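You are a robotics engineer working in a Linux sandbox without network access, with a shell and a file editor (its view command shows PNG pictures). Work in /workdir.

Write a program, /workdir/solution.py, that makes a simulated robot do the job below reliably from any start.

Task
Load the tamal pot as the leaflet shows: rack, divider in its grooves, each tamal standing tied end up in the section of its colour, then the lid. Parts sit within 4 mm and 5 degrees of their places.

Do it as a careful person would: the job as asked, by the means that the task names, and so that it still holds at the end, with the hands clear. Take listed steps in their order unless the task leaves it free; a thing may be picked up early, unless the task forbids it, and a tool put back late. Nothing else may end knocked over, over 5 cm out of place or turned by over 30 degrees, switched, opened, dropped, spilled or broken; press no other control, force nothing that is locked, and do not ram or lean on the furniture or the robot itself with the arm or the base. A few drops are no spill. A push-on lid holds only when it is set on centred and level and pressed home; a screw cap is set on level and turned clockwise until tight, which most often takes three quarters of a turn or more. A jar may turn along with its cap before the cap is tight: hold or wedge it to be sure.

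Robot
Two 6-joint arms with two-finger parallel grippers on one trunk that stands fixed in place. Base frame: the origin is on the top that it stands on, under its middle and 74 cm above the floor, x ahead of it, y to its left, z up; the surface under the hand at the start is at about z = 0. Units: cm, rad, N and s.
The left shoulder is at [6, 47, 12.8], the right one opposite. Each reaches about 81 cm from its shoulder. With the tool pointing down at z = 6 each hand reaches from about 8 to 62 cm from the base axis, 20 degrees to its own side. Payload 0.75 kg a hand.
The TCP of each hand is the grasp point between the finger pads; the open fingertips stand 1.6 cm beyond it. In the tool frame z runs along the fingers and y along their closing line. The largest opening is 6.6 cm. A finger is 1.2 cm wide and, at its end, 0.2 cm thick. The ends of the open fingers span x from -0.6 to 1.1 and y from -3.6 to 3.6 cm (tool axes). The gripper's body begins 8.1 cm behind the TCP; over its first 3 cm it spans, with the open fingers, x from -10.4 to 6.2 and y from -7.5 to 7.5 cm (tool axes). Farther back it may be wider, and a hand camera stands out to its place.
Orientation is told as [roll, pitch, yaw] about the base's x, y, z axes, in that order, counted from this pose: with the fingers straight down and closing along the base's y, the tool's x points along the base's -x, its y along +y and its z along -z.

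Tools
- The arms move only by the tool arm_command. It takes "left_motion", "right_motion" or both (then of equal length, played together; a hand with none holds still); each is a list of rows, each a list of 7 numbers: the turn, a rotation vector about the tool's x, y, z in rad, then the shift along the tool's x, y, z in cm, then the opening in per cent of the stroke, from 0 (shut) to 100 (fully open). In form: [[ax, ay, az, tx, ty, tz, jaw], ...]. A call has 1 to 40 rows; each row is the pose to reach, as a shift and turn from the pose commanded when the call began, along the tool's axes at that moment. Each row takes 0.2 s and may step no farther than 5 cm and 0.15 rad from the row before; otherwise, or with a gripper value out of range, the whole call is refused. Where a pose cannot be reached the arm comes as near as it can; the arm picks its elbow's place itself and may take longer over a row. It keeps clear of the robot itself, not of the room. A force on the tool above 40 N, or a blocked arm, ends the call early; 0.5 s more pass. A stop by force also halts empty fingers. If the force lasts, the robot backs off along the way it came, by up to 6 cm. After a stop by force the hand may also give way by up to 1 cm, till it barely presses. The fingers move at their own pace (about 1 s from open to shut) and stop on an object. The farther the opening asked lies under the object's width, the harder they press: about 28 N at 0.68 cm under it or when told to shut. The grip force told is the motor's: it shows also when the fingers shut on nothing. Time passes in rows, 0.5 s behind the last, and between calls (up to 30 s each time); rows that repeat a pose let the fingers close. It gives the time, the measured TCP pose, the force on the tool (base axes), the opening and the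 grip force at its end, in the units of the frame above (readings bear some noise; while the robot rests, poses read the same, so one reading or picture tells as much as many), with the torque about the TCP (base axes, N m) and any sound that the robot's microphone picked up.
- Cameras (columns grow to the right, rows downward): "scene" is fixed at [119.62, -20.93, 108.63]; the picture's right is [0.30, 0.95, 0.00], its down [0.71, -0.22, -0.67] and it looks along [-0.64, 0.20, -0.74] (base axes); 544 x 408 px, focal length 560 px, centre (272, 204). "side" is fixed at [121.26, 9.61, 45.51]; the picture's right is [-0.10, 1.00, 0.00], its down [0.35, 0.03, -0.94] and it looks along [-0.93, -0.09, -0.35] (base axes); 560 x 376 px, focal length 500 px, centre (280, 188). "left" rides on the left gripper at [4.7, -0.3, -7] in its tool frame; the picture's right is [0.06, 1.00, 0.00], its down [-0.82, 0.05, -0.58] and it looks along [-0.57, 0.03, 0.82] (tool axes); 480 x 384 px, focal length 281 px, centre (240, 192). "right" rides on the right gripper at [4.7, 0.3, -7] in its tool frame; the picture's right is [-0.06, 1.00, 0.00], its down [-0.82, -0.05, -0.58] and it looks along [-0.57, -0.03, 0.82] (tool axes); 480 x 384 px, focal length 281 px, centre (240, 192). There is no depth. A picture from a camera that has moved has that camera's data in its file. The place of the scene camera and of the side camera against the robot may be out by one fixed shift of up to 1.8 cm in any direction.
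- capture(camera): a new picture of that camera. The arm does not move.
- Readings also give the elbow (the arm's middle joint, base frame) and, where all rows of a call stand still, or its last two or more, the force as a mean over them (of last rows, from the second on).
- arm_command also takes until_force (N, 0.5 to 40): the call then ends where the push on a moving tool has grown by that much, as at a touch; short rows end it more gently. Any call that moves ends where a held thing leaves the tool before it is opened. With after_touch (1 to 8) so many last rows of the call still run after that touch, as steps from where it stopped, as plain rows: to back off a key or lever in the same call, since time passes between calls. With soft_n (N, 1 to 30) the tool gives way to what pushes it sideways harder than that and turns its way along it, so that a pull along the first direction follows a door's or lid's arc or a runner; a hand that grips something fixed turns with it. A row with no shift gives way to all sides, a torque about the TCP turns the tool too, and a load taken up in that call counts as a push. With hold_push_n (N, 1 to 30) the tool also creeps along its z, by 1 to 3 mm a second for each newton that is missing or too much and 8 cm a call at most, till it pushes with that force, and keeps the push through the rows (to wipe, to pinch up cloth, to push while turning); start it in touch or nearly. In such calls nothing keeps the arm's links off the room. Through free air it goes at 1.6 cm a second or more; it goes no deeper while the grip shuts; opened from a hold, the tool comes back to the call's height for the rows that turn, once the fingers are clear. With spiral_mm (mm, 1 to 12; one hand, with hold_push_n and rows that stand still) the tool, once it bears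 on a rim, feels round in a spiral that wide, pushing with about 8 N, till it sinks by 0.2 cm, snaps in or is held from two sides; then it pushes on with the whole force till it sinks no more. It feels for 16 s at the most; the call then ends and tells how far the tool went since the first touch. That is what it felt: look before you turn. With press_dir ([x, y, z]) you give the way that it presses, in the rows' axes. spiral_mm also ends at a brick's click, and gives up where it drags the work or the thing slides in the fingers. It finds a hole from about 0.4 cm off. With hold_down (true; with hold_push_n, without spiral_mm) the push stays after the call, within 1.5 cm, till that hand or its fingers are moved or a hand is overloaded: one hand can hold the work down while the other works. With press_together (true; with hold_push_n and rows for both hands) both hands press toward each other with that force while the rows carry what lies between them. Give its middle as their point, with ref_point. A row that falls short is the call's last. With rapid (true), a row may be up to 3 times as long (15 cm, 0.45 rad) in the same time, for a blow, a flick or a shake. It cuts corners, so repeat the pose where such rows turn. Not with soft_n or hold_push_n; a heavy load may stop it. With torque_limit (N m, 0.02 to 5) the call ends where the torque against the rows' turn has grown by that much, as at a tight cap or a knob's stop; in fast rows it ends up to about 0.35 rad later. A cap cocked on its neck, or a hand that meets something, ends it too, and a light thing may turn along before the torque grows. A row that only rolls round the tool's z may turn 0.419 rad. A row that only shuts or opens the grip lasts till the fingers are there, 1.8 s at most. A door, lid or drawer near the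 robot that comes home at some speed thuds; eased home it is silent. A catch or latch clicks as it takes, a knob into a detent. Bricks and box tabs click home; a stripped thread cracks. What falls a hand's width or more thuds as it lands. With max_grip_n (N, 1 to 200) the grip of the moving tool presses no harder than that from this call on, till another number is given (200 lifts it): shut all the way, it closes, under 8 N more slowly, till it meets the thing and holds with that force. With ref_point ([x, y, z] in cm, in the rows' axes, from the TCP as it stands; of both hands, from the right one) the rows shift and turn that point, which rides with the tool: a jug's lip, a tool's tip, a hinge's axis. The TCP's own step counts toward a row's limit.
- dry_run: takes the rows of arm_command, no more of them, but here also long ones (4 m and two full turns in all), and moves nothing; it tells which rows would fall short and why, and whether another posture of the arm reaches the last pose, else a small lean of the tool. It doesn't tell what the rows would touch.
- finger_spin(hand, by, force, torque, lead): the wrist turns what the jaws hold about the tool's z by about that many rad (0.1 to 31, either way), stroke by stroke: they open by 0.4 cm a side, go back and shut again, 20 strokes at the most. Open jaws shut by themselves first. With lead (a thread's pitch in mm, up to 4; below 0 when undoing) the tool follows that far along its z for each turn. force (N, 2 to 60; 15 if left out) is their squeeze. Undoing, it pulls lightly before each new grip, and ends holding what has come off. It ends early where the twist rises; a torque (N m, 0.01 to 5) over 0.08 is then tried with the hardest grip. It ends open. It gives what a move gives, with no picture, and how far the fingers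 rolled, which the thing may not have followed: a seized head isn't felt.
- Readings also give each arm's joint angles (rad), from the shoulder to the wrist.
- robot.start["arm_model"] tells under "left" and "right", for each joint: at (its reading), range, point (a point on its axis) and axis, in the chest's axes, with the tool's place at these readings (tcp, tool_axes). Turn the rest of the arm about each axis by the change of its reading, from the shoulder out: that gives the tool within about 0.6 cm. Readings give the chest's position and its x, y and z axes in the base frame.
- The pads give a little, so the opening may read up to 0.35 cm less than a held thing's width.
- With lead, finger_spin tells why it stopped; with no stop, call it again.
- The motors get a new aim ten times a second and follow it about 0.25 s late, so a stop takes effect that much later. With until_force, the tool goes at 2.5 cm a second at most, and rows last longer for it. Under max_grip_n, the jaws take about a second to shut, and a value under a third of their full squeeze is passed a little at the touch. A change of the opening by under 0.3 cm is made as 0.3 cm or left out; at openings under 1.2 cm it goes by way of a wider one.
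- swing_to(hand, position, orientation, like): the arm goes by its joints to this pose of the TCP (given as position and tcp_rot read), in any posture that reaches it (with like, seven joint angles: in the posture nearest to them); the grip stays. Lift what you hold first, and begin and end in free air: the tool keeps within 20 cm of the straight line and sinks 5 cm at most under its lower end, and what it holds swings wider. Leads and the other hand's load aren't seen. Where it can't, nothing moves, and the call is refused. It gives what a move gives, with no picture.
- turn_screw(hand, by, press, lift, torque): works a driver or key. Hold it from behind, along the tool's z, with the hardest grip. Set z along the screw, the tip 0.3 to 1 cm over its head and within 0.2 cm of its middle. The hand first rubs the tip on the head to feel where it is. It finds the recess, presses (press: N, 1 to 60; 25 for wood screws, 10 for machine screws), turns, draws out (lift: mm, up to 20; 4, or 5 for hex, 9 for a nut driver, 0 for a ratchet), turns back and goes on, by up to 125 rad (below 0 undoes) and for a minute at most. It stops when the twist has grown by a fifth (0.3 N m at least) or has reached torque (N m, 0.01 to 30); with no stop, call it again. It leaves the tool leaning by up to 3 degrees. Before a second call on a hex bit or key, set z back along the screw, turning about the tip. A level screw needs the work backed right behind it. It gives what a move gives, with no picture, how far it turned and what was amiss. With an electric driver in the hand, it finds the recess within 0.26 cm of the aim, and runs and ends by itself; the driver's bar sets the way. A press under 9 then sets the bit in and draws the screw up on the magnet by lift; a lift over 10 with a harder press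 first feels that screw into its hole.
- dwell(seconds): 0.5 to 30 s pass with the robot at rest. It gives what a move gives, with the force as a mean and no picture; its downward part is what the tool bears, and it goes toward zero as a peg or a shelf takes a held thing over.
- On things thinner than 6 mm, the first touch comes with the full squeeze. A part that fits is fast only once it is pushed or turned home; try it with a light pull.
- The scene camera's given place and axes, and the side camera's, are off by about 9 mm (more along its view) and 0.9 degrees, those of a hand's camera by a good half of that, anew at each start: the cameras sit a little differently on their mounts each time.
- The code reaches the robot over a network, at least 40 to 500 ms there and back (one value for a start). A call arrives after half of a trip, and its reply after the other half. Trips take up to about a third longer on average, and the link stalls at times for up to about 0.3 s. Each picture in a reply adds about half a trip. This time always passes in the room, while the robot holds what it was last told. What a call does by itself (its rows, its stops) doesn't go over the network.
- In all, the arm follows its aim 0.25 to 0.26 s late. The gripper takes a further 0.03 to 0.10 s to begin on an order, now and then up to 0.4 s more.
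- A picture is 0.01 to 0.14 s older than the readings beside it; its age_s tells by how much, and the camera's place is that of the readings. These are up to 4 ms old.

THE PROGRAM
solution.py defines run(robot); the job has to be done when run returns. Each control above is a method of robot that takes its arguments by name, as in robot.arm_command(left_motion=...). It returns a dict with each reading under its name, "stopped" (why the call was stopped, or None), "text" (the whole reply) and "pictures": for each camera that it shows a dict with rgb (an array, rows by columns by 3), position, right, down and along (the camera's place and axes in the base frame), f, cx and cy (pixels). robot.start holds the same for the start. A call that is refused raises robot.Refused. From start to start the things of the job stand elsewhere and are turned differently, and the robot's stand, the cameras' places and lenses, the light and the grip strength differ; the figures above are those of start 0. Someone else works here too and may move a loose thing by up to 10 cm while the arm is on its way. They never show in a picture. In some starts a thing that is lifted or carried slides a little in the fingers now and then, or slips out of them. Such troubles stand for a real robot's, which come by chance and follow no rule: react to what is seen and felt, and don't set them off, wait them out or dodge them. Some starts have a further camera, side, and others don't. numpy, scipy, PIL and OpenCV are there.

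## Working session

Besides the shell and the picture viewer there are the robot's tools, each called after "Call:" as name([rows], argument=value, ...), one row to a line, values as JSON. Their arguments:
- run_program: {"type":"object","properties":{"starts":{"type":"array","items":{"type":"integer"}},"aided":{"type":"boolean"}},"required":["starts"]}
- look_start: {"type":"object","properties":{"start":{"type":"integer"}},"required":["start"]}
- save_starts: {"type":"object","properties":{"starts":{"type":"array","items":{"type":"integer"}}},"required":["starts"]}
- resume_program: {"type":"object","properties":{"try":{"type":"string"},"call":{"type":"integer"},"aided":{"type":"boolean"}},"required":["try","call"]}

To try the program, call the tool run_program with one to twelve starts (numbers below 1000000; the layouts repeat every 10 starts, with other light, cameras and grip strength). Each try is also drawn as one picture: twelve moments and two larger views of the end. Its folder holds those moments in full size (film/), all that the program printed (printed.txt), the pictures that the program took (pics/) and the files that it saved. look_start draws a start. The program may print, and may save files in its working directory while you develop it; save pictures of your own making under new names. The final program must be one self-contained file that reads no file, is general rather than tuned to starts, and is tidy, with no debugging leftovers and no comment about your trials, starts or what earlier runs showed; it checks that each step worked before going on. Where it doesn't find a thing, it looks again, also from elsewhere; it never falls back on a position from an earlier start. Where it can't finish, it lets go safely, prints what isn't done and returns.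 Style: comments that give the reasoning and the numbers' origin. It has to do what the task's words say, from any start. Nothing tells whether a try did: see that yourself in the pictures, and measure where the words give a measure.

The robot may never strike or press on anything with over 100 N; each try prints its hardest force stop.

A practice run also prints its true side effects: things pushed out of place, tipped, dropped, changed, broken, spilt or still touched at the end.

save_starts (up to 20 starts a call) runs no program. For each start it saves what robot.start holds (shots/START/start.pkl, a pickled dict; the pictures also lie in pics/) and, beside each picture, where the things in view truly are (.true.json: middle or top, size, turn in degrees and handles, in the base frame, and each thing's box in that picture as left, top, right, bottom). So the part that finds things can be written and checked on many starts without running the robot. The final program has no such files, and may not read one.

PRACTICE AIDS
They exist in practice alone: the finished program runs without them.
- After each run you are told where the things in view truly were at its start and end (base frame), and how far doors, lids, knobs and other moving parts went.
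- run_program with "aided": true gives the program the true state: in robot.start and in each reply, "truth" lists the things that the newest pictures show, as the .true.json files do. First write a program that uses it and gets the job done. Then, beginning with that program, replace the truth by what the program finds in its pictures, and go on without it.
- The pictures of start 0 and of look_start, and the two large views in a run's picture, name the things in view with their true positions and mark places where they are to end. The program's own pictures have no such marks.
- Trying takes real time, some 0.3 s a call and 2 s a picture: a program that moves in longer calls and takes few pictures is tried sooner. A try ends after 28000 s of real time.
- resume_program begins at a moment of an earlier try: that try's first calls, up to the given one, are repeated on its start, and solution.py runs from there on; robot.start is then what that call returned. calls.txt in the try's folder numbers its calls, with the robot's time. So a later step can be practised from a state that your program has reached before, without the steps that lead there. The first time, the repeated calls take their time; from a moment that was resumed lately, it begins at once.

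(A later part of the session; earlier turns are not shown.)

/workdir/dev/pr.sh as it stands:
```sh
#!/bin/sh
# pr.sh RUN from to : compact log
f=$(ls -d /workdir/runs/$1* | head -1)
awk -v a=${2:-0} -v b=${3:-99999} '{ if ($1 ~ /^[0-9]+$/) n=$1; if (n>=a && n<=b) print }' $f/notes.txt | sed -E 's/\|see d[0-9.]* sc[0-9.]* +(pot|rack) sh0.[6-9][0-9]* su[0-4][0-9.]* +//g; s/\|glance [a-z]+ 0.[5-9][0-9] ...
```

```bash
cd /workdir && cat src/p5_arm.py src/p6_plan.py
```

```text
# ---------------------------------------------------------------- the arms

def eased(count):
    """Steps from just above 0 to 1 that start and stop gently."""
    return (1 - np.cos(np.pi * np.arange(1, count + 1) / count)) / 2


class Arm:
    """Leads a hand to true poses, making up for its joints' friction and droop."""
    FRICTION = np.array([4.8, 10.0, 7.0, 2.5, 3.0, 4.0]) / 1000    # rad by which a moving joint trails its aim
    DROOP = np.array([0, 0.33, 0.3, 0.2, 0.2, 0]) / 1000           # rad per cm of lever
    STROKE, ROW = 6.6, 0.2
    # Balls (x, y, z, radius) in the tool's frame that cover a finger, with y from its gripping face,
    # and the rest of the hand: rail, camera, bracket and motors.
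    FINGER = np.array([(0.45, 0.0, 1.1, 0.5), (0.35, 0.1, 0.2, 0.8), (0.3, 0.45, -1.2, 1.15), (0.3, 1.3, -3.4, 1.9),
                       (0, 2.4, -6.0, 2.8)])
    PALM = np.array([(0, -5.5, -9.8, 2.3), (0, 0, -10.0, 3.0), (0, 5.5, -9.8, 2.3), (4.6, 0, -8.3, 1.8),
                     (-7.6, 0, -10.3, 3.0), (-4.0, 0, -12.0, 3.0), (0, 0, -14.5, 3.6)])

    def __init__(self, robot, belief, side):
        self.robot, self.side = robot, side
        self.hand = Hand(belief, robot.start, side)
        self.chain, self.fingers = self.hand.chain, Fingers(self.hand)
        self.opening, self.bias = self.hand.gap, np.zeros(6)
        self.aim = None                     # the commanded pose
        self.load = self.load_gap = None    # the part that the fingers closed on, and their gap then

    @property
    def pose(self):
        return self.hand.pose

    @property
    def holding(self):
        return bool(self.load) and self.hand.gap > self.load_gap / 2

    def balls(self, q, gap):
        """Balls that cover the whole arm at these motor angles."""
        tool, joints, axes = self.chain.forward(q + self.hand.errors(q))
        finger = self.FINGER + [0, gap / 2, 0, 0]
        hand = np.vstack([finger, finger * [1, -1, 1, 1], self.PALM])
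        shoulder, elbow, wrist = joints[[1, 2, 4]]
        # The upper arm's bar ends 6 cm behind the elbow; nothing may reach across the hollow under it either.
        bend = shoulder + turn(-0.2 * axes[1]) @ (elbow - shoulder)
        links = [np.c_[np.linspace(a, b, 8), np.full(8, radius)]
                 for a, b, radius in ((shoulder, bend, 3.0), (shoulder, elbow, 0.0), (elbow, wrist, 3.4))]
        return np.vstack([np.c_[tool(hand[:, :3]), hand[:, 3]], *links])

    def slack(self, pose):
        """How far the arm is from full stretch."""
        return self.chain.length - norm(pose(self.chain.wrist) - self.chain.shoulder)

    def reach(self, pose):
        """Motor angles for a pose, with the elbow up and the wrist bent down; or None."""
        if self.slack(pose) < 0.5:
            return None
        waist = -bearing(pose(self.chain.wrist) - self.chain.shoulder)
        roll = np.clip(wrap(waist + bearing(pose.R[:, 1]) - 90), -165, 165)
        return self.hand.angles_for(pose, np.radians([waist, 0, 80, 0, 85, roll]))

    def fix_aim(self):
        """Rows count from the commanded pose, which no reading tells; a short swing up or inward sets it."""
        here = self.chain.forward(self.hand.q)[0]
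        inward = unit((self.chain.shoulder - here.t) * [1, 1, 0])
        for up, pull in ((1.5, 0), (1, 2), (0, 2), (1, -2), (0, 0), (-1, 1)):
            aim = here.shifted(up * UP + pull * inward)
            if self.slack(aim) < min(1.0, self.slack(here)):
                continue
            try:
                self.hand.read(self.robot.swing_to(
                    hand=self.side, position=aim.t.tolist(), like=np.insert(self.hand.q, 2, 0.0).tolist(),
                    orientation=Rotation.from_matrix(aim.R @ FINGERS_DOWN).as_euler("xyz").tolist()))
            except self.robot.Refused:
                continue
            self.aim = aim
            return
        self.aim = here

    def send(self, poses, **options):
        steps = [self.aim.inverse() @ pose for pose in poses]
        rows = [np.r_[turn_vector(step.R), step.t, min(100.0, 100 * self.opening / self.STROKE)].tolist() for step in steps]
        try:
            reply = self.robot.arm_command(**{self.side + "_motion": rows}, **options)
        except self.robot.Refused as refusal:
            trouble = f"refused: {refusal}"
        else:
            self.hand.read(reply)
            self.reply = reply  #D
            self.aim = poses[-1]
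            short = "out of reach" in reply["text"] or norm(self.aim.t - tool_reading(reply, self.side).t) > 5
            trouble = reply["stopped"] or short and "left short of its aim"
        if trouble:
            self.fix_aim()
            raise Failed(f"the {self.side} arm was {trouble.split(';')[0]}")

    def play(self, aims, **options):
        """Send joint aims as rows, of which a call takes 40."""
        poses = [self.chain.forward(q)[0] for q in aims]
        for first in range(0, len(poses), 40):
            self.send(poses[first:first + 40], **options)

    def route(self, start, q, goal, speed=18.0):
        """Motor angles, a row apart, along a straight line on which the hand turns about the upright; or None."""
        swing = wrap(bearing(goal.R[:, 1]) - bearing(start.R[:, 1]))
        for yaw in (swing, swing - 360 * np.sign(swing)) if abs(swing) > 20 else (swing,):
            end = Pose(turn_z(-yaw) @ goal.R, goal.t)
            # A row may turn 0.15 rad; easing in and out makes the fastest row 1.6 times the mean.
            turning = np.hypot(np.radians(yaw), norm(turn_vector(start.R.T @ end.R)))
            count = int(np.ceil(1.6 * max(norm(goal.t - start.t) / (speed * self.ROW), turning / 0.115, 0.1)))
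            angles = [q]
            for part in eased(count):
                pose = start.toward(end, part)
                next_q = self.hand.angles_for(Pose(turn_z(yaw * part) @ pose.R, pose.t), angles[-1])
                if next_q is None or np.abs(next_q - angles[-1]).max() > 0.45:
                    break
                angles.append(next_q)
            else:
                return np.array(angles[1:])
        return None

    def swing(self, q, goal):
        """Motor angles, a row apart, that take each joint straight to its goal; or None."""
        end = self.reach(goal)
        if end is None:
            return None
        count = int(np.ceil(np.abs(end - q) @ [1.6, 1.6, 1.2, 1, 1, 1] / 0.085)) + 1
        return q + (end - q) * eased(count)[:, None]

    def drive(self, angles, learn=True, **options):
        """Run through motor angles. Each aim leads its joint by the friction, and lets off at the end."""
        q = self.hand.q
        lead, aims = np.zeros(6), []
        for target in angles:
            lead = np.clip(lead + 6 * (target - q), -self.FRICTION, self.FRICTION)
            rest = target + self.bias - self.DROOP * self.hand.levers(target)
            aims.append(rest + lead)
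            q = target
        self.play(aims + [aims[-1]] * 2 + [rest], **options)
        if learn:
            # A joint that was pushed shows where its friction band lies; the arm's tremor allows only half a step.
            pushed = np.abs(lead) > 0.6 * self.FRICTION
            self.bias += np.clip(q - self.hand.q, -0.02, 0.02) * np.where(pushed, 0.5, 0.2)

    def move(self, *goals, speed=18.0, **options):
        start, q, legs = self.pose, self.hand.q, []
        for goal in goals:
            legs.append(self.route(start, q, goal, speed))
            if legs[-1] is None:
                raise Failed(f"the {self.side} arm can't reach {goal.t.round(1)}")
            start, q = goal, legs[-1][-1]
        self.drive(np.vstack(legs), **options)

    def settle(self, goal, point=(0, 0, 0), within=0.1, tries=8):
        """Correct until a point of the tool's frame is that near its place, seen from above."""
        for _ in range(tries):
            miss = goal(point) - self.pose(point)
            askew = np.degrees(norm(turn_vector(goal.R @ self.pose.R.T)))
            if norm(miss[:2]) < within and abs(miss[2]) < 2.5 * within and askew < 0.5:
                return True
            self.move(goal, speed=5.0)
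        return False

    def grip(self, opening, force=200.0):
        self.opening = opening
        self.send([self.aim] * 3, max_grip_n=force)
        return self.hand.gap

    def look(self):
        data = self.robot.capture(camera=self.side)["pictures"][self.side]
        self.hand.follow(camera_reading(data) @ self.hand.mount.inverse(), self.hand.q)
        return Picture(data, self.hand.camera, self.fingers)


# ---------------------------------------------------------------- where the arms may go

Surroundings = collections.namedtuple("Surroundings", "cylinders balls ground")
# How a part is carried: by which arm, with the tool at which pose in its frame, and to which pose.
Plan = collections.namedtuple("Plan", "risk arm hold end", defaults=(None, None, None))


class Planner:
    """Chooses grips, viewpoints and ways by how much room they leave."""
    TRUNK = ((0, 0, 9, 6.0), (-1, 0, 35, 3.5), (-5, 0, 99, 3.5))    # upright cylinders, like a thing's BULK

    def __init__(self, things, arms):
        self.things, self.arms, self.fixtures = things, arms, list(self.TRUNK)

    def surroundings(self, arm, ignore=None, other_arm=True):
        """The cylinders (x, y, top, radius) and balls (x, y, z, radius) that an arm must avoid, and the ground."""
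        carried = [each.load for each in self.arms]
        cylinders = [self.fixtures] + [thing.cylinders(thing.pose) for thing in self.things if thing not in (ignore, *carried)]
        other = self.arms[arm is self.arms[0]]
        # A tamal may have rolled off the board.
        ground = min(BOARD, ignore.pose(ignore.HEIGHT / 2 * UP)[2] - 1.45) if ignore else BOARD
        return Surroundings(np.vstack(cylinders), other.balls(other.hand.q, other.hand.gap)[:None if other_arm else 0], ground)

    @staticmethod
    def room(arm, q, gap, surroundings, load=None):
        """The free distance round each ball of the arm and each slice of its load."""
        cylinders, others, ground = surroundings
        balls = arm.balls(q, gap)
        parts = np.c_[balls, np.zeros(len(balls))]
        if load:
            # A level slice is a disc; as the load tips, it turns into a ball.
            bulk = np.vstack([load.BULK, np.array(load.BULK) * [1, 1, 0, 1]])
            pose = arm.chain.forward(q + arm.hand.errors(q))[0] @ load.frame.local
            ball = bulk[:, 3] * np.sin(np.radians(pose.tilt))
            parts = np.vstack([parts, np.c_[pose(bulk[:, :3]), ball, bulk[:, 3] - ball]])
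        beside = norm(parts[:, None, :2] - cylinders[:, :2]) - cylinders[:, 3] - parts[:, 4:]
        above = parts[:, 2:3] - cylinders[:, 2]
        free = np.minimum(np.maximum(beside, above), 0) + np.hypot(np.maximum(beside, 0), np.maximum(above, 0))
        # The other arm's true place is less sure than a thing's, and the robot itself wants a berth there.
        between = norm(parts[:, None, :3] - others[:, :3]) - others[:, 3] - parts[:, 4:] - 2.0
        return np.c_[free, between, parts[:, 2] - ground].min(axis=1) - parts[:, 3]

    def risk(self, arm, pose, gap, surroundings):
        """Grows as a pose comes near things, full stretch or a joint's end; infinite if it can't be taken."""
        q = arm.reach(pose)
        if q is None or norm((pose.t - arm.chain.shoulder)[:2]) < 13:       # there the hand would meet its own arm
            return np.inf
        room = self.room(arm, q, gap, surroundings)
        ends = np.minimum(q - arm.chain.low, arm.chain.high - q)
        if room.min() < 0 or ends.min() < 0.02:
            return np.inf
        return np.exp(-room).sum() + 3 * np.exp(-arm.slack(pose)) + 3 * np.exp(-ends / 0.07).sum()

    @staticmethod
    def lift(arm, part, tool):
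        """How far a part goes straight up from this pose of the tool: by its LIFT, if the arm's reach allows."""
        return next((rise for rise in np.arange(part.LIFT, 2.5, -1.5) if arm.slack(tool.shifted(rise * UP)) > 1.5), 2.5)

    def sidestep(self, arm, part):
        """The least level shift that takes a wide part out from under the pot's handle and off its neighbours."""
        own, others = part.cylinders(part.pose), self.surroundings(arm, part).cylinders
        shifts = grid(*[np.arange(-5, 5.1, 0.5)] * 2, [0])
        room = np.array([np.min(norm(own[:, None, :2] + shift[:2] - others[:, :2]) - own[:, 3:] - others[:, 3]) for shift in shifts])
        shifts = shifts[np.argsort(norm(shifts) + 5 * np.maximum(1.5 - room, 0))]
        return next((shift for shift in shifts if arm.slack(arm.pose.shifted(shift + part.LIFT * UP)) > 0.5), 0 * UP)

    def fetches(self, arm, part, start, holds, limit):
        """Those holds, with their risk, by which the arm can take up the part from that pose for less than the limit()."""
        around = self.surroundings(arm, part, other_arm=False)
        for hold, risk in holds:
            pick = start @ hold
            if abs(pick.R[2, 1]) < 0.5 and pick.R[2, 2] < -0.3:     # closing about level, and from above
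                lift = self.lift(arm, part, pick)
                risk += part.LIFT - lift
                for pose in (pick, max(part.hover(start, hold), pick.shifted(lift * UP), key=lambda pose: pose.t[2])):
                    if risk < limit():
                        risk += self.risk(arm, pose, part.opening(hold), around)
                if risk < limit():
                    yield hold, risk

    def stance(self, part, start, pot):
        """The best way to carry a part from that pose into the pot; the end is its pose in the pot's frame."""
        best, vessel = Plan(np.inf), pot.pose
        yaw = (vessel.inverse() @ start).yaw
        for arm in self.arms:
            around = self.surroundings(arm, part, other_arm=False)
            for hold, fetching in self.fetches(arm, part, start, part.holds(), lambda: best.risk):
                for seat in part.seats(yaw, hold):
                    risk = fetching + abs(wrap(seat.yaw - yaw)) / 90 * isinstance(part, (Rack, Lid))
                    for rise in (part.STAGES[0].height - part.REST, 0):
                        if risk < best.risk:
                            risk += self.risk(arm, (vessel @ seat @ hold).shifted(rise * UP), part.OPENING, around)
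                    if risk < best.risk:
                        best = Plan(risk, arm, hold, seat)
        return best

    def rescue(self, tamal, spots, pot):
        """The best way to stand a fallen tamal on one of the spots, or else to lay it there for a better hold."""
        @functools.cache
        def onward(x, y, yaw):
            return self.stance(tamal, Pose(turn_z(yaw), (x, y, BOARD)), pot).risk

        best = Plan(np.inf)
        for arm in self.arms:
            around = self.surroundings(arm, tamal, other_arm=False)._replace(ground=BOARD)
            holds = sorted(self.fetches(arm, tamal, tamal.pose, tamal.rescue_holds(), lambda: best.risk), key=lambda hold: hold[1])
            for tip, (hold, fetching), spot in itertools.product((0, 1, -1), holds[:30], spots):
                lying = abs(tip)
                room = np.min(norm(around.cylinders[:, :2] - spot) - around.cylinders[:, 3]) - 4 - 3 * lying
                attitude = Pose(turn(tip * np.pi / 2 * hold.R[:, 1]), 1.5 * lying * UP) @ Pose(t=-5 * lying * UP)
                for yaw in range(0, 360, 30) if room > 0 and (attitude @ hold).R[2, 2] < 0.1 else ():
                    end = Pose(turn_z(yaw), (*spot, BOARD)) @ attitude
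                    # In the spots' middle it can't roll off the board if it topples.
                    risk = fetching + 25 * lying + 3 * np.exp(-room) + norm(spot - np.mean(spots, axis=0)) / 3
                    for rise in (0, self.lift(arm, tamal, end @ hold)):
                        if risk < best.risk:
                            risk += self.risk(arm, (end @ hold).shifted(rise * UP), tamal.opening(hold), around)
                    if risk < best.risk and not lying:
                        risk += onward(*spot, yaw % 180) / 2
                    if risk < best.risk:
                        best = Plan(risk, arm, hold, end)
        return best

    def safest(self, arm, choices, keep_off=None):
        """Of (cost, pose) choices for an empty hand, the pose of least cost and risk.

        It keeps off the given balls instead of the other arm's present ones.
        """
        cylinders, others, ground = self.surroundings(arm)
        # There is no need for close quarters here, and the arm may not be calibrated yet.
        around = cylinders + [0, 0, 1.5, 1.5], (others if keep_off is None else keep_off) + [0, 0, 0, 1.5], ground
        best = (np.inf, None)
        for cost, pose in sorted(choices, key=lambda choice: choice[0]):
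            if cost < best[0]:
                best = min(best, (cost + self.risk(arm, pose, arm.STROKE, around), pose), key=lambda choice: choice[0])
        if best[1] is None:
            raise Failed(f"the {arm.side} hand finds no free place")
        return best[1]

    def viewpoint(self, arm, target, distance, lean=0, aside=0, keep_off=None):
        """A pose from which the hand's camera sees the target just above the fingertips.

        The hand leans about that much, and heads that far aside of straight away from its shoulder.
        """
        choices, mount = [], arm.hand.mount
        for turned, leaning, farther in itertools.product(range(-75, 76, 15), range(-30, 51, 10), (0, 4, 8, -4)):
            R = tool_axes(bearing(target - arm.chain.shoulder) + turned, leaning)
            pose = Pose(R, target - R @ (mount.t + (distance + farther) * mount.R @ unit(np.array([0, -0.15, 1]))))
            choices.append((abs(turned - aside) / 45 + abs(leaning - lean) / 25 + abs(farther) / 8, pose))
        return self.safest(arm, choices, keep_off)

    def parking(self, arm, place):
        """A raised pose near the hand's present one, but well away from a place."""
        choices, shoulder = [], arm.chain.shoulder * [1, 1, 0]
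        for turned, radius, height in itertools.product(range(-60, 61, 15), (25, 32, 40), (28, 34, 40)):
            way = bearing(arm.pose.t - shoulder) + turned
            pose = Pose(tool_axes(way, 20), shoulder + radius * heading(way) + height * UP)
            choices.append((norm(pose.t - arm.pose.t) / 20 + max(0, 30 - norm((pose.t - place)[:2])) / 2, pose))
        return self.safest(arm, choices)

    def way(self, arm, goal, speed):
        """Motor angles for the shortest way to a pose that leaves 2 cm, or else the roomiest one."""
        start, around, gap = arm.pose, self.surroundings(arm), max(arm.hand.gap, arm.opening)
        best = (-np.inf, None)
        for rise, pull, bend in [(None, 0, 0)] + list(itertools.product((0, 4, 9, 15), (0, 7, 14, -7), (0, 1))):
            stops = [goal]
            if rise is not None:
                # Up, across and down; a hand near full stretch has to draw in as it rises.
                top = max(start.t[2], goal.t[2]) + rise
                stops = [self.raised(arm, end, top, pull) for end in (start, goal)] + stops
            if any(stop is None for stop in stops) or (bend and arm.load and not isinstance(arm.load, Tamal)):
                continue
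            here, legs = start, [arm.hand.q[None]]
            for i, stop in enumerate(stops):
                leg = arm.swing(legs[-1][-1], stop) if bend and i == 1 else arm.route(here, legs[-1][-1], stop, speed)
                if leg is None:
                    break
                here = stop
                legs.append(leg)
            else:
                angles = np.vstack(legs)
                room = np.array([self.room(arm, q, gap, around, arm.load) for q in angles])
                # No part needs more room on the way than it has at an end.
                spare = (room - np.minimum(2.0, np.minimum(room[0], room[-1]) - 0.3)).min()
                if spare >= 0:
                    return angles[1:]
                if room.min() > min(0.5, room[0].min()) - 0.2 and spare > best[0]:
                    best = (spare, angles[1:])
        if best[1] is None:
            raise Failed(f"the {arm.side} arm finds no free way")
        return best[1]

    @staticmethod
    def raised(arm, pose, top, pull):
        """That pose at another height, drawn toward the shoulder by pull at least and as far as its reach demands."""
        inward = unit((arm.chain.shoulder - pose.t) * [1, 1, 0])
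        for more in range(0, 21, 2):
            stop = pose.shifted((top - pose.t[2]) * UP + (pull + more) * inward)
            if arm.slack(stop) > min(1.5, arm.slack(pose)) - 0.01:
                return stop
        return None
```

```bash
cd /workdir && cat src/p7_scout.py; cat dev/note.py dev/wrap.py
```

```text
# ---------------------------------------------------------------- looking

class Scout:
    """Keeps the belief true to the room, and moves the empty hands to look where it has to."""
    WORK_AREA = (np.array([35.0, 0.0, 0.0]), 45.0)      # middle and radius of all that either arm reaches
    VIEWS = ((0, 0), (0, 50), (-25, 0), (0, -50))       # lean and heading; at a lean of -25 the camera looks straight down

    def __init__(self, robot):
        self.robot, self.belief, self.things = robot, Belief(), []
        self.arms = [Arm(robot, self.belief, side) for side in ("left", "right")]
        self.sight, self.planner = Sight(self.belief, self.things, self.arms), Planner(self.things, self.arms)
        self.cameras = {name: Frame(self.belief, camera_reading(data), spread_of(1.5, 0.8, 0.8))
                        for name, data in robot.start["pictures"].items() if name in ("scene", "side")}
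        self.pot, self.leaflet = Pot("pot"), Leaflet("leaflet")
        self.rack, self.divider, self.lid = Rack("rack"), Divider("divider"), Lid("lid")
        self.large = (self.pot, self.rack, self.divider, self.lid, self.leaflet)
        self.tamales = [Tamal(colour) for colour in COLOURS for _ in range(3)]
        self.calibrated, self.tuned = set(), set()      # arms whose camera's seat is known; whose joints' errors are too
        self.sure = set()       # things that a hand's camera has found, and that have been left alone since

    def other(self, arm):
        return self.arms[arm is self.arms[0]]

    def nearest_arm(self, place):
        return min(self.arms, key=lambda arm: norm(place - arm.chain.shoulder))

    def in_pot(self, part):
        return self.pot.pose.inverse() @ part.pose

    def over_pot(self, place):
        return self.pot in self.things and norm((place - self.pot.pose.t)[:2]) < Pot.BEAD + 0.5

    def put(self, thing, pose, spread, parent=None):
        """Believe that a thing has this pose in the room; from now on it moves with the parent."""
        local = parent.pose.inverse() @ pose if parent else pose
        if thing.frame is None:
            thing.frame = Frame(self.belief, local, spread, parent)
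        thing.frame.seat(local, spread, parent)
        if thing not in self.things:
            self.things.append(thing)

    def lose(self, thing):
        """No longer count on a thing's pose, which is kept only as a place to begin the search."""
        self.put(thing, thing.pose, spread_of(1, 1, 1))
        self.things.remove(thing)
        self.sure.discard(thing)

    # ------------------------------------------------------------ in one picture

    def doubt(self, picture, thing):
        """How far (cm) and by what turn (degrees) a thing may lie from where the picture should show it."""
        pose, twists = thing.frame.locate()
        twists = twists - picture.camera.locate()[1]
        shifts = twists[3:] + np.cross(twists[:3].T, pose(6 * UP)).T
        P = self.belief.P
        return np.sqrt(np.linalg.eigvalsh(shifts @ P @ shifts.T)[-1]), np.degrees(np.sqrt(twists[2] @ P @ twists[2]))

    def accept(self, picture, thing, pose):
        """Fit a thing near a pose. Gives the share of its outline that matches, or 0 if the belief rejects it."""
        before = self.belief.x.copy(), self.belief.P.copy()
        share, surprise = self.sight.fit(picture, thing, pose)
        note(thing.name, 'sh%.2f su%.1f' % (share, surprise), '' if share > thing.SHARE and surprise < 7 else 'REJ')  #D
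        if share > thing.SHARE and surprise < 7:
            return share
        self.belief.x, self.belief.P = before
        return 0

    def see(self, picture, thing):
        """Refine a thing's pose, as accept does. Gives 0 if the picture doesn't show it where it is believed to be."""
        shift, swing = self.doubt(picture, thing)
        # A hand that isn't calibrated yet sees things askew and at another height.
        rough = shift > 1.2
        matches = [self.sight.search(picture, thing, thing.pose.shifted(rise * UP), 0.2 + 3 * shift, min(8, 3 * swing, thing.SYMMETRY))
                   for rise in ((-3, -1.5, 0, 1.5, 3) if rough else (0,))]
        if rough:
            matches = [self.sight.climb([picture], thing, pose, 2) for _, pose in matches]
        score, pose = max(matches, key=lambda match: match[0])
        note('|see d%.2f sc%.2f' % (shift, score), '' if score > thing.SCORE else thing.name + ' NO')  #D
        return score > thing.SCORE and self.accept(picture, thing, pose)

    def discover(self, picture, thing, centre, reach, least=0.0):
        """Look for a standing thing anywhere within reach of a place; the match has to score that much at least."""
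        yaw = thing.pose.yaw if thing.frame else 0.0
        for score, pose in self.sight.scan(picture, thing, centre, reach, yaw):
            note('|disc', thing.name, 'sc%.2f' % score, pose.t[:2])  #D
            # From afar, chance matches reach 0.5 and true ones 0.6 or more.
            if score < max(least, thing.SCORE + 0.1 if picture.fingers else 0.55):
                break
            before = thing.frame and (thing.pose, thing.frame.parent, thing in self.things)
            self.put(thing, pose, spread_of([4, 4, 0.03], 0.1, 10 if thing.SYMMETRY else 0.1))
            if self.accept(picture, thing, pose):
                return True
            if before:
                self.put(thing, before[0], spread_of([0.5, 0.5, 0.1], 0.5, 2), before[1])
            if not (before and before[2]):
                self.things.remove(thing)
        return False

    def see_load(self, arm, pictures):
        """Find how the load lies in the fingers, in which it may have slid and swung about the closing line."""
        part, tool = arm.load, arm.pose
        closing, angles = tool.R[:, 1], np.arange(-14, 14.1, 1.0)
        shifts = grid(np.arange(-1.2, 1.21, 0.1), np.arange(-2.4, 0.81, 0.1)) @ [np.cross(closing, UP), UP]
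        poses = [part.pose.swung(closing * angle, tool(part.PAD)) for angle in np.radians(angles)]
        score, pose = self.sight.best(pictures, part, poses, shifts, 1, 0.06 * (norm(shifts) + 0.15 * np.abs(angles)[:, None]))
        change = tool.inverse() @ pose @ part.frame.local.inverse()
        moved = norm(change(part.PAD) - part.PAD) + 0.15 * change.tilt
        note('|load sc%.2f ang%.0f' % (score, change.tilt), change(part.PAD) - part.PAD)  #D
        if score < part.SCORE:
            return False
        slide, swing = 0.06 + moved / 2, np.radians(0.6 + 3 * moved)
        part.frame.loosen([slide, 0.02, slide, 0.003, swing, 0.003])
        guess, seen = tool.inverse() @ pose, False
        for picture in pictures:
            seen = self.accept(picture, part, part.pose if seen else arm.pose @ guess) or seen
        return seen

    def calibrate(self, arm, picture):
        """Find the camera's seat from where it shows the fingers."""
        shifts = grid(*[np.arange(-1.2, 1.21, 0.1)] * 3)
        scores = self.sight.scores(picture, arm.fingers, arm.pose, shifts, 1)
        if self.accept(picture, arm.fingers, arm.pose.shifted(shifts[scores >= 0.97 * scores.max()].mean(axis=0))):
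            self.calibrated.add(arm)

    # ------------------------------------------------------------ from several places

    def travel(self, arm, goal):
        arm.drive(self.planner.way(arm, goal, 12.0 if arm.load else 20.0))

    def make_way(self, arm, place):
        if norm((arm.pose.t - place)[:2]) < 20:
            self.travel(arm, self.planner.parking(arm, place))

    def fixed_picture(self, name):
        return Picture(self.robot.capture(camera=name)["pictures"][name], self.cameras[name])

    def view(self, arm, target, distance=26.0, lean=0, aside=0, keep_off=None):
        """Bring a hand's camera to bear on a point, and take a picture."""
        arm.opening = arm.STROKE
        self.travel(arm, self.planner.viewpoint(arm, target, distance, lean, aside, keep_off))
        picture = arm.look()
        if arm not in self.calibrated:
            self.calibrate(arm, picture)
        return picture

    def views(self, place):
        """Pictures of a place from several sides, as far as they can be had."""
        arm = self.nearest_arm(place)
        target = self.pot.pose(9 * UP) if self.over_pot(place) else place * [1, 1, 0] + (BOARD + 4) * UP
        with contextlib.suppress(Failed):
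            self.make_way(self.other(arm), place)
        for lean, aside in self.VIEWS:
            with contextlib.suppress(Failed):
                yield self.view(arm, target, 26, lean, aside)

    def leads(self, thing):
        """Places to look for a thing: where it was, where the fixed cameras show its like, then all over."""
        if thing.frame:
            yield thing.pose(thing.HEIGHT / 2 * UP)
        if thing.origin:
            yield from (thing.origin.t, self.pot.pose.t)
        for name in self.cameras:
            for _, pose in self.sight.scan(self.fixed_picture(name), thing, *self.WORK_AREA)[:2]:
                yield pose.t
        yield from grid((8, 30, 52), (-22, 0, 22), [BOARD])

    def hunt(self, pictures, part, place):
        """Look for a part that may have fallen into any attitude."""
        score, pose = self.sight.hunt(pictures, part, place, 16)
        note('|hunt', part.name, 'sc%.2f' % score, pose.t, 'axis', pose.R[:, 2])  #D
        if score < part.SCORE + 0.05:
            return False
        if isinstance(part, Tamal) and pose.tilt < 8:
            # It can't rest at so small a tilt, and its turn hardly shows.
            pose = Pose(turn_z((part.origin or part.pose).yaw), pose(6 * UP) - 6 * UP)
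        inside = self.over_pot(pose(part.HEIGHT / 2 * UP))
        self.put(part, pose, spread_of(0.25, 2, 5), self.pot.frame if inside else None)
        return True

    def find(self, thing):
        """Make sure of a thing's pose with a hand's camera."""
        may_have_fallen = isinstance(thing, Part) and thing.frame
        # One picture doesn't tell whether a tamal stands in the tray, on it or beside the board.
        needs_hunt = may_have_fallen and isinstance(thing, Tamal)
        if needs_hunt:
            self.lose(thing)
        for place in self.leads(thing):
            stills = []
            for picture in self.views(place):
                share = thing in self.things and self.see(picture, thing)
                # A fair match may lie at a wrong turn: the rack's outer holes repeat every 20 degrees.
                if not needs_hunt and (share > 0.8 or self.discover(picture, thing, place, 15) or share):
                    self.sure.add(thing)
                    return
                # Things that are known nearby tell just where the camera was.
                for near in sorted(self.sure, key=lambda near: norm(near.pose.t - place))[:3]:
                    self.see(picture, near)
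                stills.append(picture.still())
            if may_have_fallen and len(stills) > 1 and self.hunt(stills, thing, place):
                self.sure.add(thing)
                return
        raise Missing(f"the {thing.name} is nowhere to be seen")

    def glance(self):
        """Keep track from afar of the large things outside the pot, since someone may move them."""
        picture = self.fixed_picture("scene")
        for thing in self.large:
            if thing not in self.things and not thing.origin:
                self.discover(picture, thing, *self.WORK_AREA)
            elif thing in self.things and not thing.frame.parent:
                score = self.sight.search(picture, thing, thing.pose, 1.0)[0]
                note('|glance', thing.name, '%.2f' % score)  #D
                if score < 0.5 and self.discover(picture, thing, thing.pose.t, 12, score + 0.15):
                    self.sure.discard(thing)

    # ------------------------------------------------------------ getting to know the place

    def begin(self):
        """Find the large things roughly, from afar."""
        pictures = [Picture(self.robot.start["pictures"][name], camera) for name, camera in self.cameras.items()]
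        for thing in self.large:
            any(self.discover(picture, thing, *self.WORK_AREA) for picture in pictures)
        for arm in self.arms:
            arm.fix_aim()

    def tune(self, arm):
        """Calibrate an arm on the pot from three sides. A false match in one picture shows as a poor one in the others."""
        for least, turned in ((0.75, 0), (0.65, 20), (0.55, -20)):
            before = self.belief.x.copy(), self.belief.P.copy()
            self.calibrated.discard(arm)
            shares = [self.see(self.view(arm, self.pot.pose.t + 9 * UP, distance, lean, aside + turned), self.pot)
                      for distance, lean, aside in ((24, 0, 0), (30, 20, 35), (32, 30, -10))]
            if arm in self.calibrated and min(shares) > least:
                self.tuned.add(arm)
                return
            note('|RETUNE')  #D
            self.belief.x, self.belief.P = before
        self.lose(self.pot)
        raise Failed(f"the {arm.side} hand's camera doesn't show the pot and its fingers as it should")

    def survey(self):
        """Calibrate each arm, and count the tamales."""
        if self.pot not in self.things:
            self.find(self.pot)
        for arm in sorted(set(self.arms) - self.tuned, key=lambda arm: norm(self.pot.pose.t - arm.pose.t)):
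            self.tune(arm)
        self.sure.add(self.pot)
        while missing := [tamal for tamal in self.tamales if tamal not in self.things]:
            first = max(missing, key=lambda tamal: tamal.colour == "red")     # red is the surest from afar
            self.find(first)
            for aside in (-25, 25):
                known = [tamal for tamal in self.tamales if tamal in self.things]
                centre = np.mean([tamal.pose.t for tamal in known], axis=0)
                picture = self.view(self.nearest_arm(centre), centre + 5 * UP, aside=aside)
                for tamal in self.tamales:
                    if not (tamal in known and self.see(picture, tamal)):
                        self.discover(picture, tamal, centre, 15)
        self.square_tamales(picture)

    def square_tamales(self, picture):
        """Take the tamales' turn from the tray's rows; their nearly round outlines only tell the wider side."""
        steps = np.array([a.pose.t - b.pose.t for a, b in itertools.combinations(self.tamales, 2)])
        steps = steps[norm(steps) < 1.25 * np.sort(norm(steps))[5]]
        row = np.degrees(np.angle(np.sum((steps[:, 0] + 1j * steps[:, 1]) ** 4))) / 4
        yaw = max((row, row + 90), key=lambda yaw: sum(
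            self.sight.search(picture, tamal, Pose(turn_z(yaw), tamal.pose.t), 0.2)[0] for tamal in self.tamales))
        note('|yaw', yaw)  #D
        for tamal in self.tamales:
            tamal.frame.reorient(turn_z(yaw), spread_of(0, 0.3, 1.5))
            tamal.frame.loosen(spread_of([0.25, 0.25, 0], 0, 0))
            # The tray is part of the board; its pockets lie 6.5 cm apart.
            self.planner.fixtures.append((*tamal.pose.t[:2], BOARD + Tamal.POCKET, 4.7))
        self.sure.update(self.tamales)

np.set_printoptions(precision=2,suppress=True,linewidth=200)
_seen=[-1]; _notes=[]; _print=print
def note(*a):
    n=len(ROBOT.log)
    if n!=_seen[0]: _notes.append('\n%d'%n); _seen[0]=n
    _notes.append(' '+' '.join(map(str,a)))
    if globals().get('ECHO'): _print(''.join(_notes),end=''); _notes.clear()
def print(*a,**k):
    note('\n!!',*a); _print(len(ROBOT.log),*a)


# ---- development wrapper: logs every call so that it can be replayed offline
import pickle as _pk, time as _tm, traceback as _tb
class _Logged:
    def __init__(s,robot): s._r=robot; s.start=robot.start; s.Refused=robot.Refused; s.log=[]
    def __getattr__(s,name):
        f=getattr(s._r,name)
        def call(**kw):
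            try: r=f(**kw)
            except s.Refused as e:
                s.log.append((name,kw,'REFUSED '+str(e))); print('REFUSED',name,str(e)[:120]); raise
            s.log.append((name,kw,r))
            if r.get('stopped'): print('STOP',r['stopped'].split(';')[0])
            return r
        return call
_run=run
def run(robot):
    global ROBOT
    ROBOT=L=_Logged(robot); t=_tm.process_time()
    try: _run(L)
    except Exception: print(_tb.format_exc())
    finally:
        print('calls',len(L.log),'cpu %.0f'%(_tm.process_time()-t))
        open('notes.txt','w').write(''.join(_notes)+'\n')
        _pk.dump(dict(start=dict(robot.start),log=[(n,k,r if isinstance(r,str) else dict(r)) for n,k,r in L.log]),open('log.pkl','wb'))
```

```bash
cd /workdir && W=220 sh dev/pr.sh 028_start3 165 345
```

```text
168 |see d0.36 sc0.73 sh0.72 su1.8 
171 |see d0.10 sc0.73 sh0.82 su1.8 
173 |gap 2.62
175 |gap 2.62 |load sc0.71 ang1 [-0.15 -0. 0.16] sh0.80 su1.4 
178 |gap 2.62 |load sc0.64 ang2 [-0.1 -0. 0.03] sh0.64 su0.5 sh0.77 su1.0 |at [ 3.96 -0.23 14.28] tilt [-0.04 0.81] yaw -179.6 [0.1, 0.6, -0.9]
179 |to [3.9 0. 4.3]
182 |gap 2.62 |load sc0.58 ang0 [-0.03 0. -0.09] sh0.77 su1.2 sh0.69 su1.4 |at [4.02 0.06 4.08] tilt [-0.06 0.49] yaw 179.3 [0.0, -1.8, 0.2]
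186 |land [0.03 0.08 0.18]
187 |land [-0.07 -0.17 0.13]
189 |gap 2.62 |load sc0.54 ang0 [-0.09 0. 0.03] sh0.65 su0.8 sh0.60 su1.6 |at [ 3.91 -0.03 3.18] tilt [-0.11 0.17] yaw -179.9 [-1.0, 1.5, -1.4]
193 |see d0.23 sc0.64 sh0.86 su0.7 |see d0.15 sc0.56 sh0.76 su1.0 |home [3.84 0.05 3.09] tilt [-0.32 0.03] yaw 179.5
== green tamal risk 4.9 left yaw -134 lean 15 seat 180 [14.53 19.34 1.21]
198 |see d0.35 sc0.69 sh0.75 su1.5 
201 |see d0.10 sc0.73 sh0.88 su1.5 
204 |gap 2.7
206 |gap 2.7 |load sc0.73 ang0 [-0.35 0. 0.61] sh0.84 su1.1 
209 |gap 2.7 |load sc0.61 ang0 [-0.03 -0. -0.1 ] sh0.73 su1.9 sh0.70 su2.2 |at [ 4.73 -3.64 14.7 ] tilt [ 0.16 -0.55] yaw 179.9 [-0.4, -1.3, -0.1]
213 |to [ 4.62 -3.42 4.3 ]
216 |see d0.18 sc0.45 pot sh0.41 su3.9 REJ |gap 2.7 |load sc0.49 ang2 [-0.12 -0. -0.07] sh0.51 su1.2 sh0.54 su1.4 |at [ 4.54 -3.49 4.69] tilt [0.32 1.86] yaw 180.0 [-0.7, 1.7, -1.1]
218 |land [-0.13 0.21 0.4 ]
219 |land [-0.07 0.25 0.39]
220 |land [-0.08 0.2 0.39]
221 |land [-0.06 0.2 0.38]
222 |land [-0.02 0.16 0.36]
224 |see d0.17 sc0.43 pot sh0.49 su3.5 |gap 2.7 |load sc0.40 ang2 [0.18 0. 0.26] sh0.53 su0.8 sh0.40 su0.5 |at [ 4.69 -3.4 3.58] tilt [-0.34 1.28] yaw -179.8 [0.9, -1.6, 1.5] |CAUGHT
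227 |gap 2.7 |load sc0.60 ang2 [0.5 0.01 0.27] sh0.65 su1.1 sh0.77 su0.9 |at [ 4.6 -3.31 14.28] tilt [-0.34 -1.03] yaw -180.0 [0.7, -2.9, 0.7]
229 |to [ 4.62 -3.42 4.3 ]
232 |see d0.18 sc0.45 pot sh0.57 su3.2 |gap 2.7 |load sc0.48 ang5 [-0.26 0. 0.17] sh0.47 su0.9 sh0.51 su0.6 |at [ 4.67 -3.21 4.7 ] tilt [-0.22 1.36] yaw -179.9 [0.6, 1.2, -0.7] |CAUGHT
TROUBLE 
!! the green tamal doesn't go in.
234 |load sc0.67 ang3 [0.42 0. 0.41] sh0.82 su2.1 
236 |load sc0.73 ang1 [-0.02 -0. -0.1 ] sh0.88 su0.9 
237 |see d0.21 sc0.00 green tamal NO
241 |see d0.23 sc0.00 green tamal NO
246 |glance leaflet 0.72
248 |see d0.39 sc0.51 sh0.70 su0.8 |see d0.32 sc0.64 sh0.79 su0.6 |see d0.30 sc0.47 sh0.82 su0.7 
250 |see d0.23 sc0.50 sh0.72 su1.1 |see d0.14 sc0.68 sh0.83 su1.3 |see d0.12 sc0.63 sh0.70 su1.6 
252 |see d0.26 sc0.61 sh0.85 su1.0 |see d0.13 sc0.66 sh0.74 su2.3 |see d0.11 sc0.58 sh0.74 su1.5 
254 |see d0.27 sc0.72 sh0.87 su0.4 |see d0.12 sc0.66 sh0.71 su1.0 |see d0.09 sc0.30 sh0.37 su1.0 REJ |hunt green tamal sc0.64 [14.52 19.26 1.37] axis [0.03 0.03 1. ]
256 |see d0.16 sc0.51 sh0.81 su1.2 |see d0.16 sc0.52 sh0.62 su1.9 
== green tamal risk 4.8 left yaw -134 lean 15 seat 180 [14.71 19.42 1.36]
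261 |see d0.38 sc0.72 sh0.82 su1.3 
264 |see d0.12 sc0.72 sh0.88 su0.8 
266 |gap 2.62
268 |gap 2.62 |load sc0.74 ang2 [-0.05 0. 0.22] sh0.81 su1.8 
271 |gap 2.62 |load sc0.64 ang0 [-0.02 0. -0.1 ] sh0.64 su1.2 sh0.77 su1.4 |at [ 4.64 -3.4 14.44] tilt [0.18 0.11] yaw 179.9 [0.3, -0.8, -0.6] |to [ 4.62 -3.42 4.3 ]
275 |see d0.18 sc0.47 pot sh0.51 su3.1 |gap 2.62 |load sc0.50 ang1 [-0.17 -0. 0.14] sh0.56 su1.7 sh0.61 su2.5 |at [ 4.8 -3.3 4.51] tilt [-0.21 2.19] yaw -179.7 [0.5, -2.6, 0.6]
277 |land [0.01 0.33 0.44]
278 |land [-0.09 0.27 0.38]
279 |land [-0.03 0.23 0.37]
280 |land [0.01 0.19 0.33]
281 |land [0.02 0.1 0.3 ]
283 |gap 2.66 |load sc0.44 ang6 [ 0.18 -0. 0.26] sh0.48 su0.6 sh0.47 su1.7 |at [ 4.63 -3.26 3.54] tilt [-0.03 -0.23] yaw -179.9 [0.3, 1.0, 0.4] |CAUGHT
286 |gap 2.66 |load sc0.55 ang1 [ 0.39 -0. 0.31] sh0.70 su1.1 sh0.79 su2.2 |at [ 4.46 -3.25 14.22] tilt [ 0.23 -2.53] yaw 179.9 [-1.0, 3.0, -2.1]
287 |to [ 4.62 -3.42 4.3 ]
290 |gap 2.66 |load sc0.47 ang2 [-0.17 -0. 0.14] sh0.42 su1.5 sh0.62 su1.2 |at [ 4.71 -3.23 4.65] tilt [-0.17 2.52] yaw -179.7 [0.8, -3.5, 0.7]
293 |land [0.16 0.3 0.48]
294 |land [0.1 0.27 0.45]
295 |land [0.13 0.26 0.44]
296 |land [0.12 0.24 0.4 ]
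297 |land [0.18 0.14 0.38]
299 |gap 2.66 |load sc0.43 ang7 [0.3 0. 0.33] sh0.56 su0.3 sh0.46 su0.5 |at [ 4.81 -3.16 3.56] tilt [-0.43 -0.6 ] yaw -180.0 [0.1, -0.4, 0.3] |CAUGHT
TROUBLE 
!! the green tamal doesn't go in.
301 |load sc0.66 ang1 [0.29 0.01 0.65] sh0.79 su1.5 
303 |load sc0.72 ang0 [-0.08 -0. 0.12] sh0.82 su1.3 
304 |see d0.21 sc0.00 green tamal NO
307 |see d0.23 sc0.00 green tamal NO
312 |glance leaflet 0.73
314 |see d0.34 sc0.72 sh0.83 su0.6 |see d0.13 sc0.48 sh0.66 su0.8 |see d0.09 sc0.43 sh0.65 su0.9 
316 |see d0.25 sc0.72 sh0.80 su0.6 |see d0.11 sc0.53 sh0.79 su1.4 |see d0.09 sc0.60 sh0.65 su1.1 
318 |see d0.25 sc0.61 sh0.80 su0.6 |see d0.13 sc0.58 sh0.74 su1.9 |see d0.10 sc0.61 sh0.79 su1.4 
320 |see d0.27 sc0.71 sh0.90 su0.2 |see d0.11 sc0.67 sh0.65 su0.9 |see d0.08 sc0.30 sh0.43 su1.4 |hunt green tamal sc0.70 [15.24 19.66 2.29] axis [-0.6 -0.51 0.61] 
== RESCUE green tamal risk 13.0 left lean 60 at 6.3 tool [-0. -0.19 -0.98] end [45.99 -9.14 1.2 ] 0.0 [-0.22 -0.84 -0.5 ]
324 |see d0.53 sc0.71 sh0.85 su2.0 
327 |see d0.15 sc0.72 sh0.84 su2.8 
330 |gap 3.15
332 |gap 3.0 |load sc0.66 ang10 [-0.45 -0.05 0.35] sh0.86 su3.4 
333 |load sc0.70 ang0 [-0.18 -0.02 0.12] sh0.86 su0.1 
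TROUBLE 
!! the left arm finds no free way.
334 |load sc0.70 ang0 [-0.18 -0.02 0.12] sh0.86 su0.1 
335 |see d0.40 sc0.00 green tamal NO
338 |see d0.43 sc0.00 green tamal NO
343 |glance leaflet 0.75
345 |see d0.39 sc0.23 sh0.28 su3.9 REJ |see d0.32 sc0.72 sh0.85 su0.5 |see d0.12 sc0.56 sh0.69 su0.6 
```

```bash
cd /workdir && cat dev/show.py; cat dev/replay.py; W=200 sh dev/pr.sh 028_start4 270 380 | head -70
```

```text
import sys,pickle,glob,numpy as np
np.set_printoptions(precision=2,suppress=True,linewidth=200)
run=glob.glob(f'/workdir/runs/{sys.argv[1]}*')[0]
D=pickle.load(open(run+'/log.pkl','rb'))
a,b=int(sys.argv[2]),int(sys.argv[3])
for i in range(a,min(b,len(D['log']))+1):
    n,k,r=D['log'][i-1]
    if isinstance(r,str): print(i,n,r); continue
    if n=='capture': print(i,n,k); continue
    s='left' if 'left_motion' in k or k.get('hand')=='left' else 'right'
    rows=np.array(k.get(s+'_motion',[[0]*7]))
    print(i,n,s,len(rows),rows[-1],{x:k[x] for x in k if 'motion' not in x and x not in('like','orientation')},'t',r['t'],'pos',r[s+'_position'],'F',r[s+'_force'],'gap',r[s+'_finger_gap'],'gf',r[s+'_gripper_force'],r['stopped'] or '', [ (x,r[x]) for x in r if 'sound' in x or 'hear' in x])
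    if len(sys.argv)>4: print(r['text'])
"""replay.py RUN [solution file] [call numbers to draw...]: runs a program against a logged try"""
import sys,pickle,glob,os,numpy as np,cv2
sys.path.insert(0,'/workdir'); from mont import mont
run=glob.glob(f'/workdir/runs/{sys.argv[1]}*')[0]; args=sys.argv[2:]
src=args.pop(0) if args and args[0].endswith('.py') else run+'/solution.py'
scale=float(os.environ.get('SC',1.3)); cols=int(os.environ.get('COLS',3))
want=[int(a) for a in args]
D=pickle.load(open(run+'/log.pkl','rb'))
sys.path.insert(0,'/workdir/dev'); from state import End,Refused,Mock
G={}; code=open(src).read().split('# ---- development wrapper')[0]; exec(compile(code,src,'exec'),G)
COL=[(0,255,255),(0,0,255),(255,255,0),(0,255,0),(255,0,255),(255,128,0),(255,255,255),(255,255,255),(255,255,255),(0,0,255)]+[(0,0,255)]*4
last={}; ims=[]; labs=[]
oi=G['Picture'].__init__
def pi(s,*a,**k): oi(s,*a,**k); last['pic']=s; last['n']=len(M.log)
G['Picture'].__init__=pi
si=G['Sight'].__init__
def s2(s,*a,**k): si(s,*a,**k); last['S']=s
G['Sight'].__init__=s2
def draw():
    if last.get('pic') is None or last['n'] not in want: return
    pic,S=last['pic'],last['S']; last['pic']=None
    im=cv2.resize((pic.rgb[...,::-1]**0.85*255).astype(np.uint8),None,fx=scale,fy=scale,interpolation=cv2.INTER_CUBIC)
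    if not os.environ.get('RAW'):
      for t in S.things+([pic.fingers] if pic.fingers else []):
        pose=t.pose; o=S.visible(pic,t,pose)
        if not len(o.points): continue
        at,n,d=S.drawn(pic,o,pose); cl=pic.clear(at)|(t is pic.fingers)
        for a,b,k,c,z in zip(at,n,o.kind,cl,d):
            if z<1 or not np.all(np.abs(a)<2000) or not c: continue
            p=(a+.5)*scale-.5; dot=k==G["LINE"] or k>=G["DOT"]
            cv2.line(im,tuple(np.int32(p*16)),tuple(np.int32((p+(0 if dot else 3)*b)*16)),COL[k],2 if dot else 1,cv2.LINE_AA,4)
    ims.append(im); labs.append(str(last['n']))
G['ECHO']=1
M=G['ROBOT']=Mock(D,max(want) if want else 10**6,draw)
try: G['run'](M)
except End: pass
except Exception:
    import traceback; traceback.print_exc()
draw()
if ims: mont(ims,'/workdir/tmp/m.png',min(cols,len(ims)),1,labs)
271 |gap 2.72 |load sc0.37 ang0 [-1. 0. -0.37] sh0.66 su0.3 sh0.24 su0.4 REJ |at [-1.9 3.6 3.35] tilt [0.33 0. ] yaw -59.8 [0.9, -0.5, 0.9]
275 |see d0.23 sc0.60 sh0.74 su1.7 |see d0.16 sc0.44 sh0.60 su0.9 |home [-2.08 3.42 3.11] tilt [-1.24 0.06] yaw -59.7
== red tamal risk 4.9 left yaw -135 lean 20 seat -60 [14.3 28.62 1.2 ]
280 |see d0.34 sc0.71 sh0.78 su0.5 
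283 |see d0.11 sc0.69 sh0.82 su1.2 
285 |gap 2.66
287 |gap 2.66 |load sc0.63 ang0 [-0.45 -0. 0.8 ] sh0.75 su1.4 
290 |gap 2.66 |load sc0.51 ang3 [ 0.03 0. -0.22] sh0.76 su1.5 sh0.74 su2.0 |at [-5.45 2.24 14.68] tilt [0.18 0.72] yaw -60.3 [-1.1, 0.4, -1.1]
291 |to [-5.27 2.29 4.3 ]
296 |gap 2.66 |load sc0.40 ang14 [-0.28 -0. 0.1 ] sh0.70 su0.5 sh0.28 su1.3 REJ |at [-4.71 2.58 4.25] tilt [-1.31 -0.51] yaw -59.7 [0.2, -0.1, -0.5]
299 |land [ 0.24 -0.11 0.24]
300 |land [ 0.01 -0.15 0.24]
301 |land [-0.01 -0.08 0.21]
302 |land [-0.01 -0.08 0.21]
303 |land [-0.02 -0.04 0.21]
305 |see d0.09 sc0.39 pot sh0.50 su4.8 |gap 2.66 |load sc0.32 ang3 [-0.47 0.01 -0.16] sh0.51 su1.5 sh0.32 su1.6 REJ |at [-5.18 2.75 3.01] tilt [-3.39 -2.64] yaw -59.8 [-0.9, 0.9, 0.4] |CAUGHT
308 |gap 2.66 |load sc0.54 ang1 [ 0.19 0.01 -0.38] sh0.76 su2.3 sh0.68 su1.8 |at [-5.64 2.29 14.57] tilt [ 0.01 -0.03] yaw -59.6 [1.7, -3.1, 1.4]
310 |to [-5.27 2.29 4.3 ]
313 |gap 2.66 |load sc0.41 ang14 [-0.38 -0. 0.13] sh0.59 su1.5 sh0.30 su1.5 REJ |at [-3.76 3.13 4.56] tilt [-5.8 -3.11] yaw -60.2 [-0.4, -0.1, 0.1] |CAUGHT
TROUBLE 
!! the red tamal doesn't go in.
315 |load sc0.69 ang5 [ 0.63 -0.01 0. ] sh0.78 su2.3 
317 |load sc0.69 ang2 [-0.09 -0. 0.03] sh0.73 su0.5 
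318 |see d0.21 sc0.00 red tamal NO
321 |see d0.22 sc0.00 red tamal NO
326 |glance leaflet 0.76
328 |see d0.40 sc0.58 sh0.83 su2.2 |see d0.31 sc0.72 sh0.70 su3.0 |see d0.30 sc0.70 sh0.81 su0.8 
330 |see d0.26 sc0.71 sh0.87 su0.7 |see d0.13 sc0.62 sh0.83 su1.1 |see d0.14 sc0.44 sh0.71 su0.4 
332 |see d0.26 sc0.52 sh0.76 su0.8 |see d0.12 sc0.56 sh0.68 su1.2 |see d0.13 sc0.55 sh0.72 su1.0 
334 |see d0.27 sc0.69 sh0.83 su0.8 |see d0.12 sc0.69 sh0.86 su0.7 |see d0.13 sc0.70 sh0.85 su0.6 |hunt red tamal sc0.62 [14.29 28.53 1.2 ] axis [-0. -0. 1.]
336 |see d0.16 sc0.49 sh0.69 su1.6 |see d0.16 sc0.56 sh0.71 su1.2 |see d0.16 sc0.54 sh0.80 su1.2 |see d0.16 sc0.52 sh0.58 su0.8 |see d0.16 sc0.33 sh0.61 su0.9 
== red tamal risk 4.5 left yaw -135 lean 20 seat -60 [14.29 28.52 1.2 ]
341 |see d0.38 sc0.69 sh0.80 su0.6 
344 |see d0.12 sc0.70 sh0.82 su1.3 
347 |gap 2.72
349 |gap 2.72 |load sc0.59 ang2 [-0.15 0. 0.16] sh0.78 su1.1 
352 |gap 2.72 |load sc0.68 ang0 [ 0.06 -0. -0.13] sh0.74 su1.9 sh0.78 su1.2 |at [-5.33 2.09 14.54] tilt [-0.04 0.42] yaw -60.2 [-0.8, 1.9, -1.8]
354 |to [-5.27 2.29 4.3 ]
357 |gap 2.72 |load sc0.38 ang13 [-0.38 0. 0.13] sh0.56 su1.5 sh0.22 su1.6 REJ |at [-3.94 3.13 4.37] tilt [-5.49 -2.86] yaw -59.9 [-1.3, 1.7, -2.5] |CAUGHT
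360 |gap 2.72 |load sc0.56 ang4 [0.57 0.01 0.12] sh0.79 su2.5 sh0.76 su1.4 |at [-5.35 2.51 14.25] tilt [0.27 0.58] yaw -59.9 [0.4, 0.5, -0.9]
361 |to [-5.27 2.29 4.3 ]
364 |gap 2.72 |load sc0.37 ang2 [-0.73 -0. -0.27] sh0.64 su0.5 sh0.31 su1.2 REJ |at [-4.98 2.65 4.45] tilt [-0.38 -0.53] yaw -59.9 [1.1, -2.1, 0.8]
366 |land [0.08 0.18 0.29]
367 |land [0.1 0.29 0.29]
368 |land [0.04 0.09 0.21]
369 |land [0.01 0.21 0.2 ]
370 |land [0.03 0.02 0.19]
372 |see d0.08 sc0.41 pot sh0.42 su0.6 REJ |gap 2.75 |load sc0.30 ang1 [-0.92 -0. -0.53] sh0.71 su2.0 sh0.28 su0.5 REJ |at [-4.33 3.14 3.63] tilt [-3.56 -2.59] yaw -59.7 [-1.0, -0.2, -1.2] |CAUGHT
TROUBLE 
!! the red tamal doesn't go in.
374 |load sc0.62 ang3 [ 0.64 -0. 0.31] sh0.69 su2.0 
376 |load sc0.68 ang0 [-0.22 -0. 0.29] sh0.72 su0.5 
377 |see d0.21 sc0.00 red tamal NO
380 |see d0.22 sc0.00 red tamal NO
```

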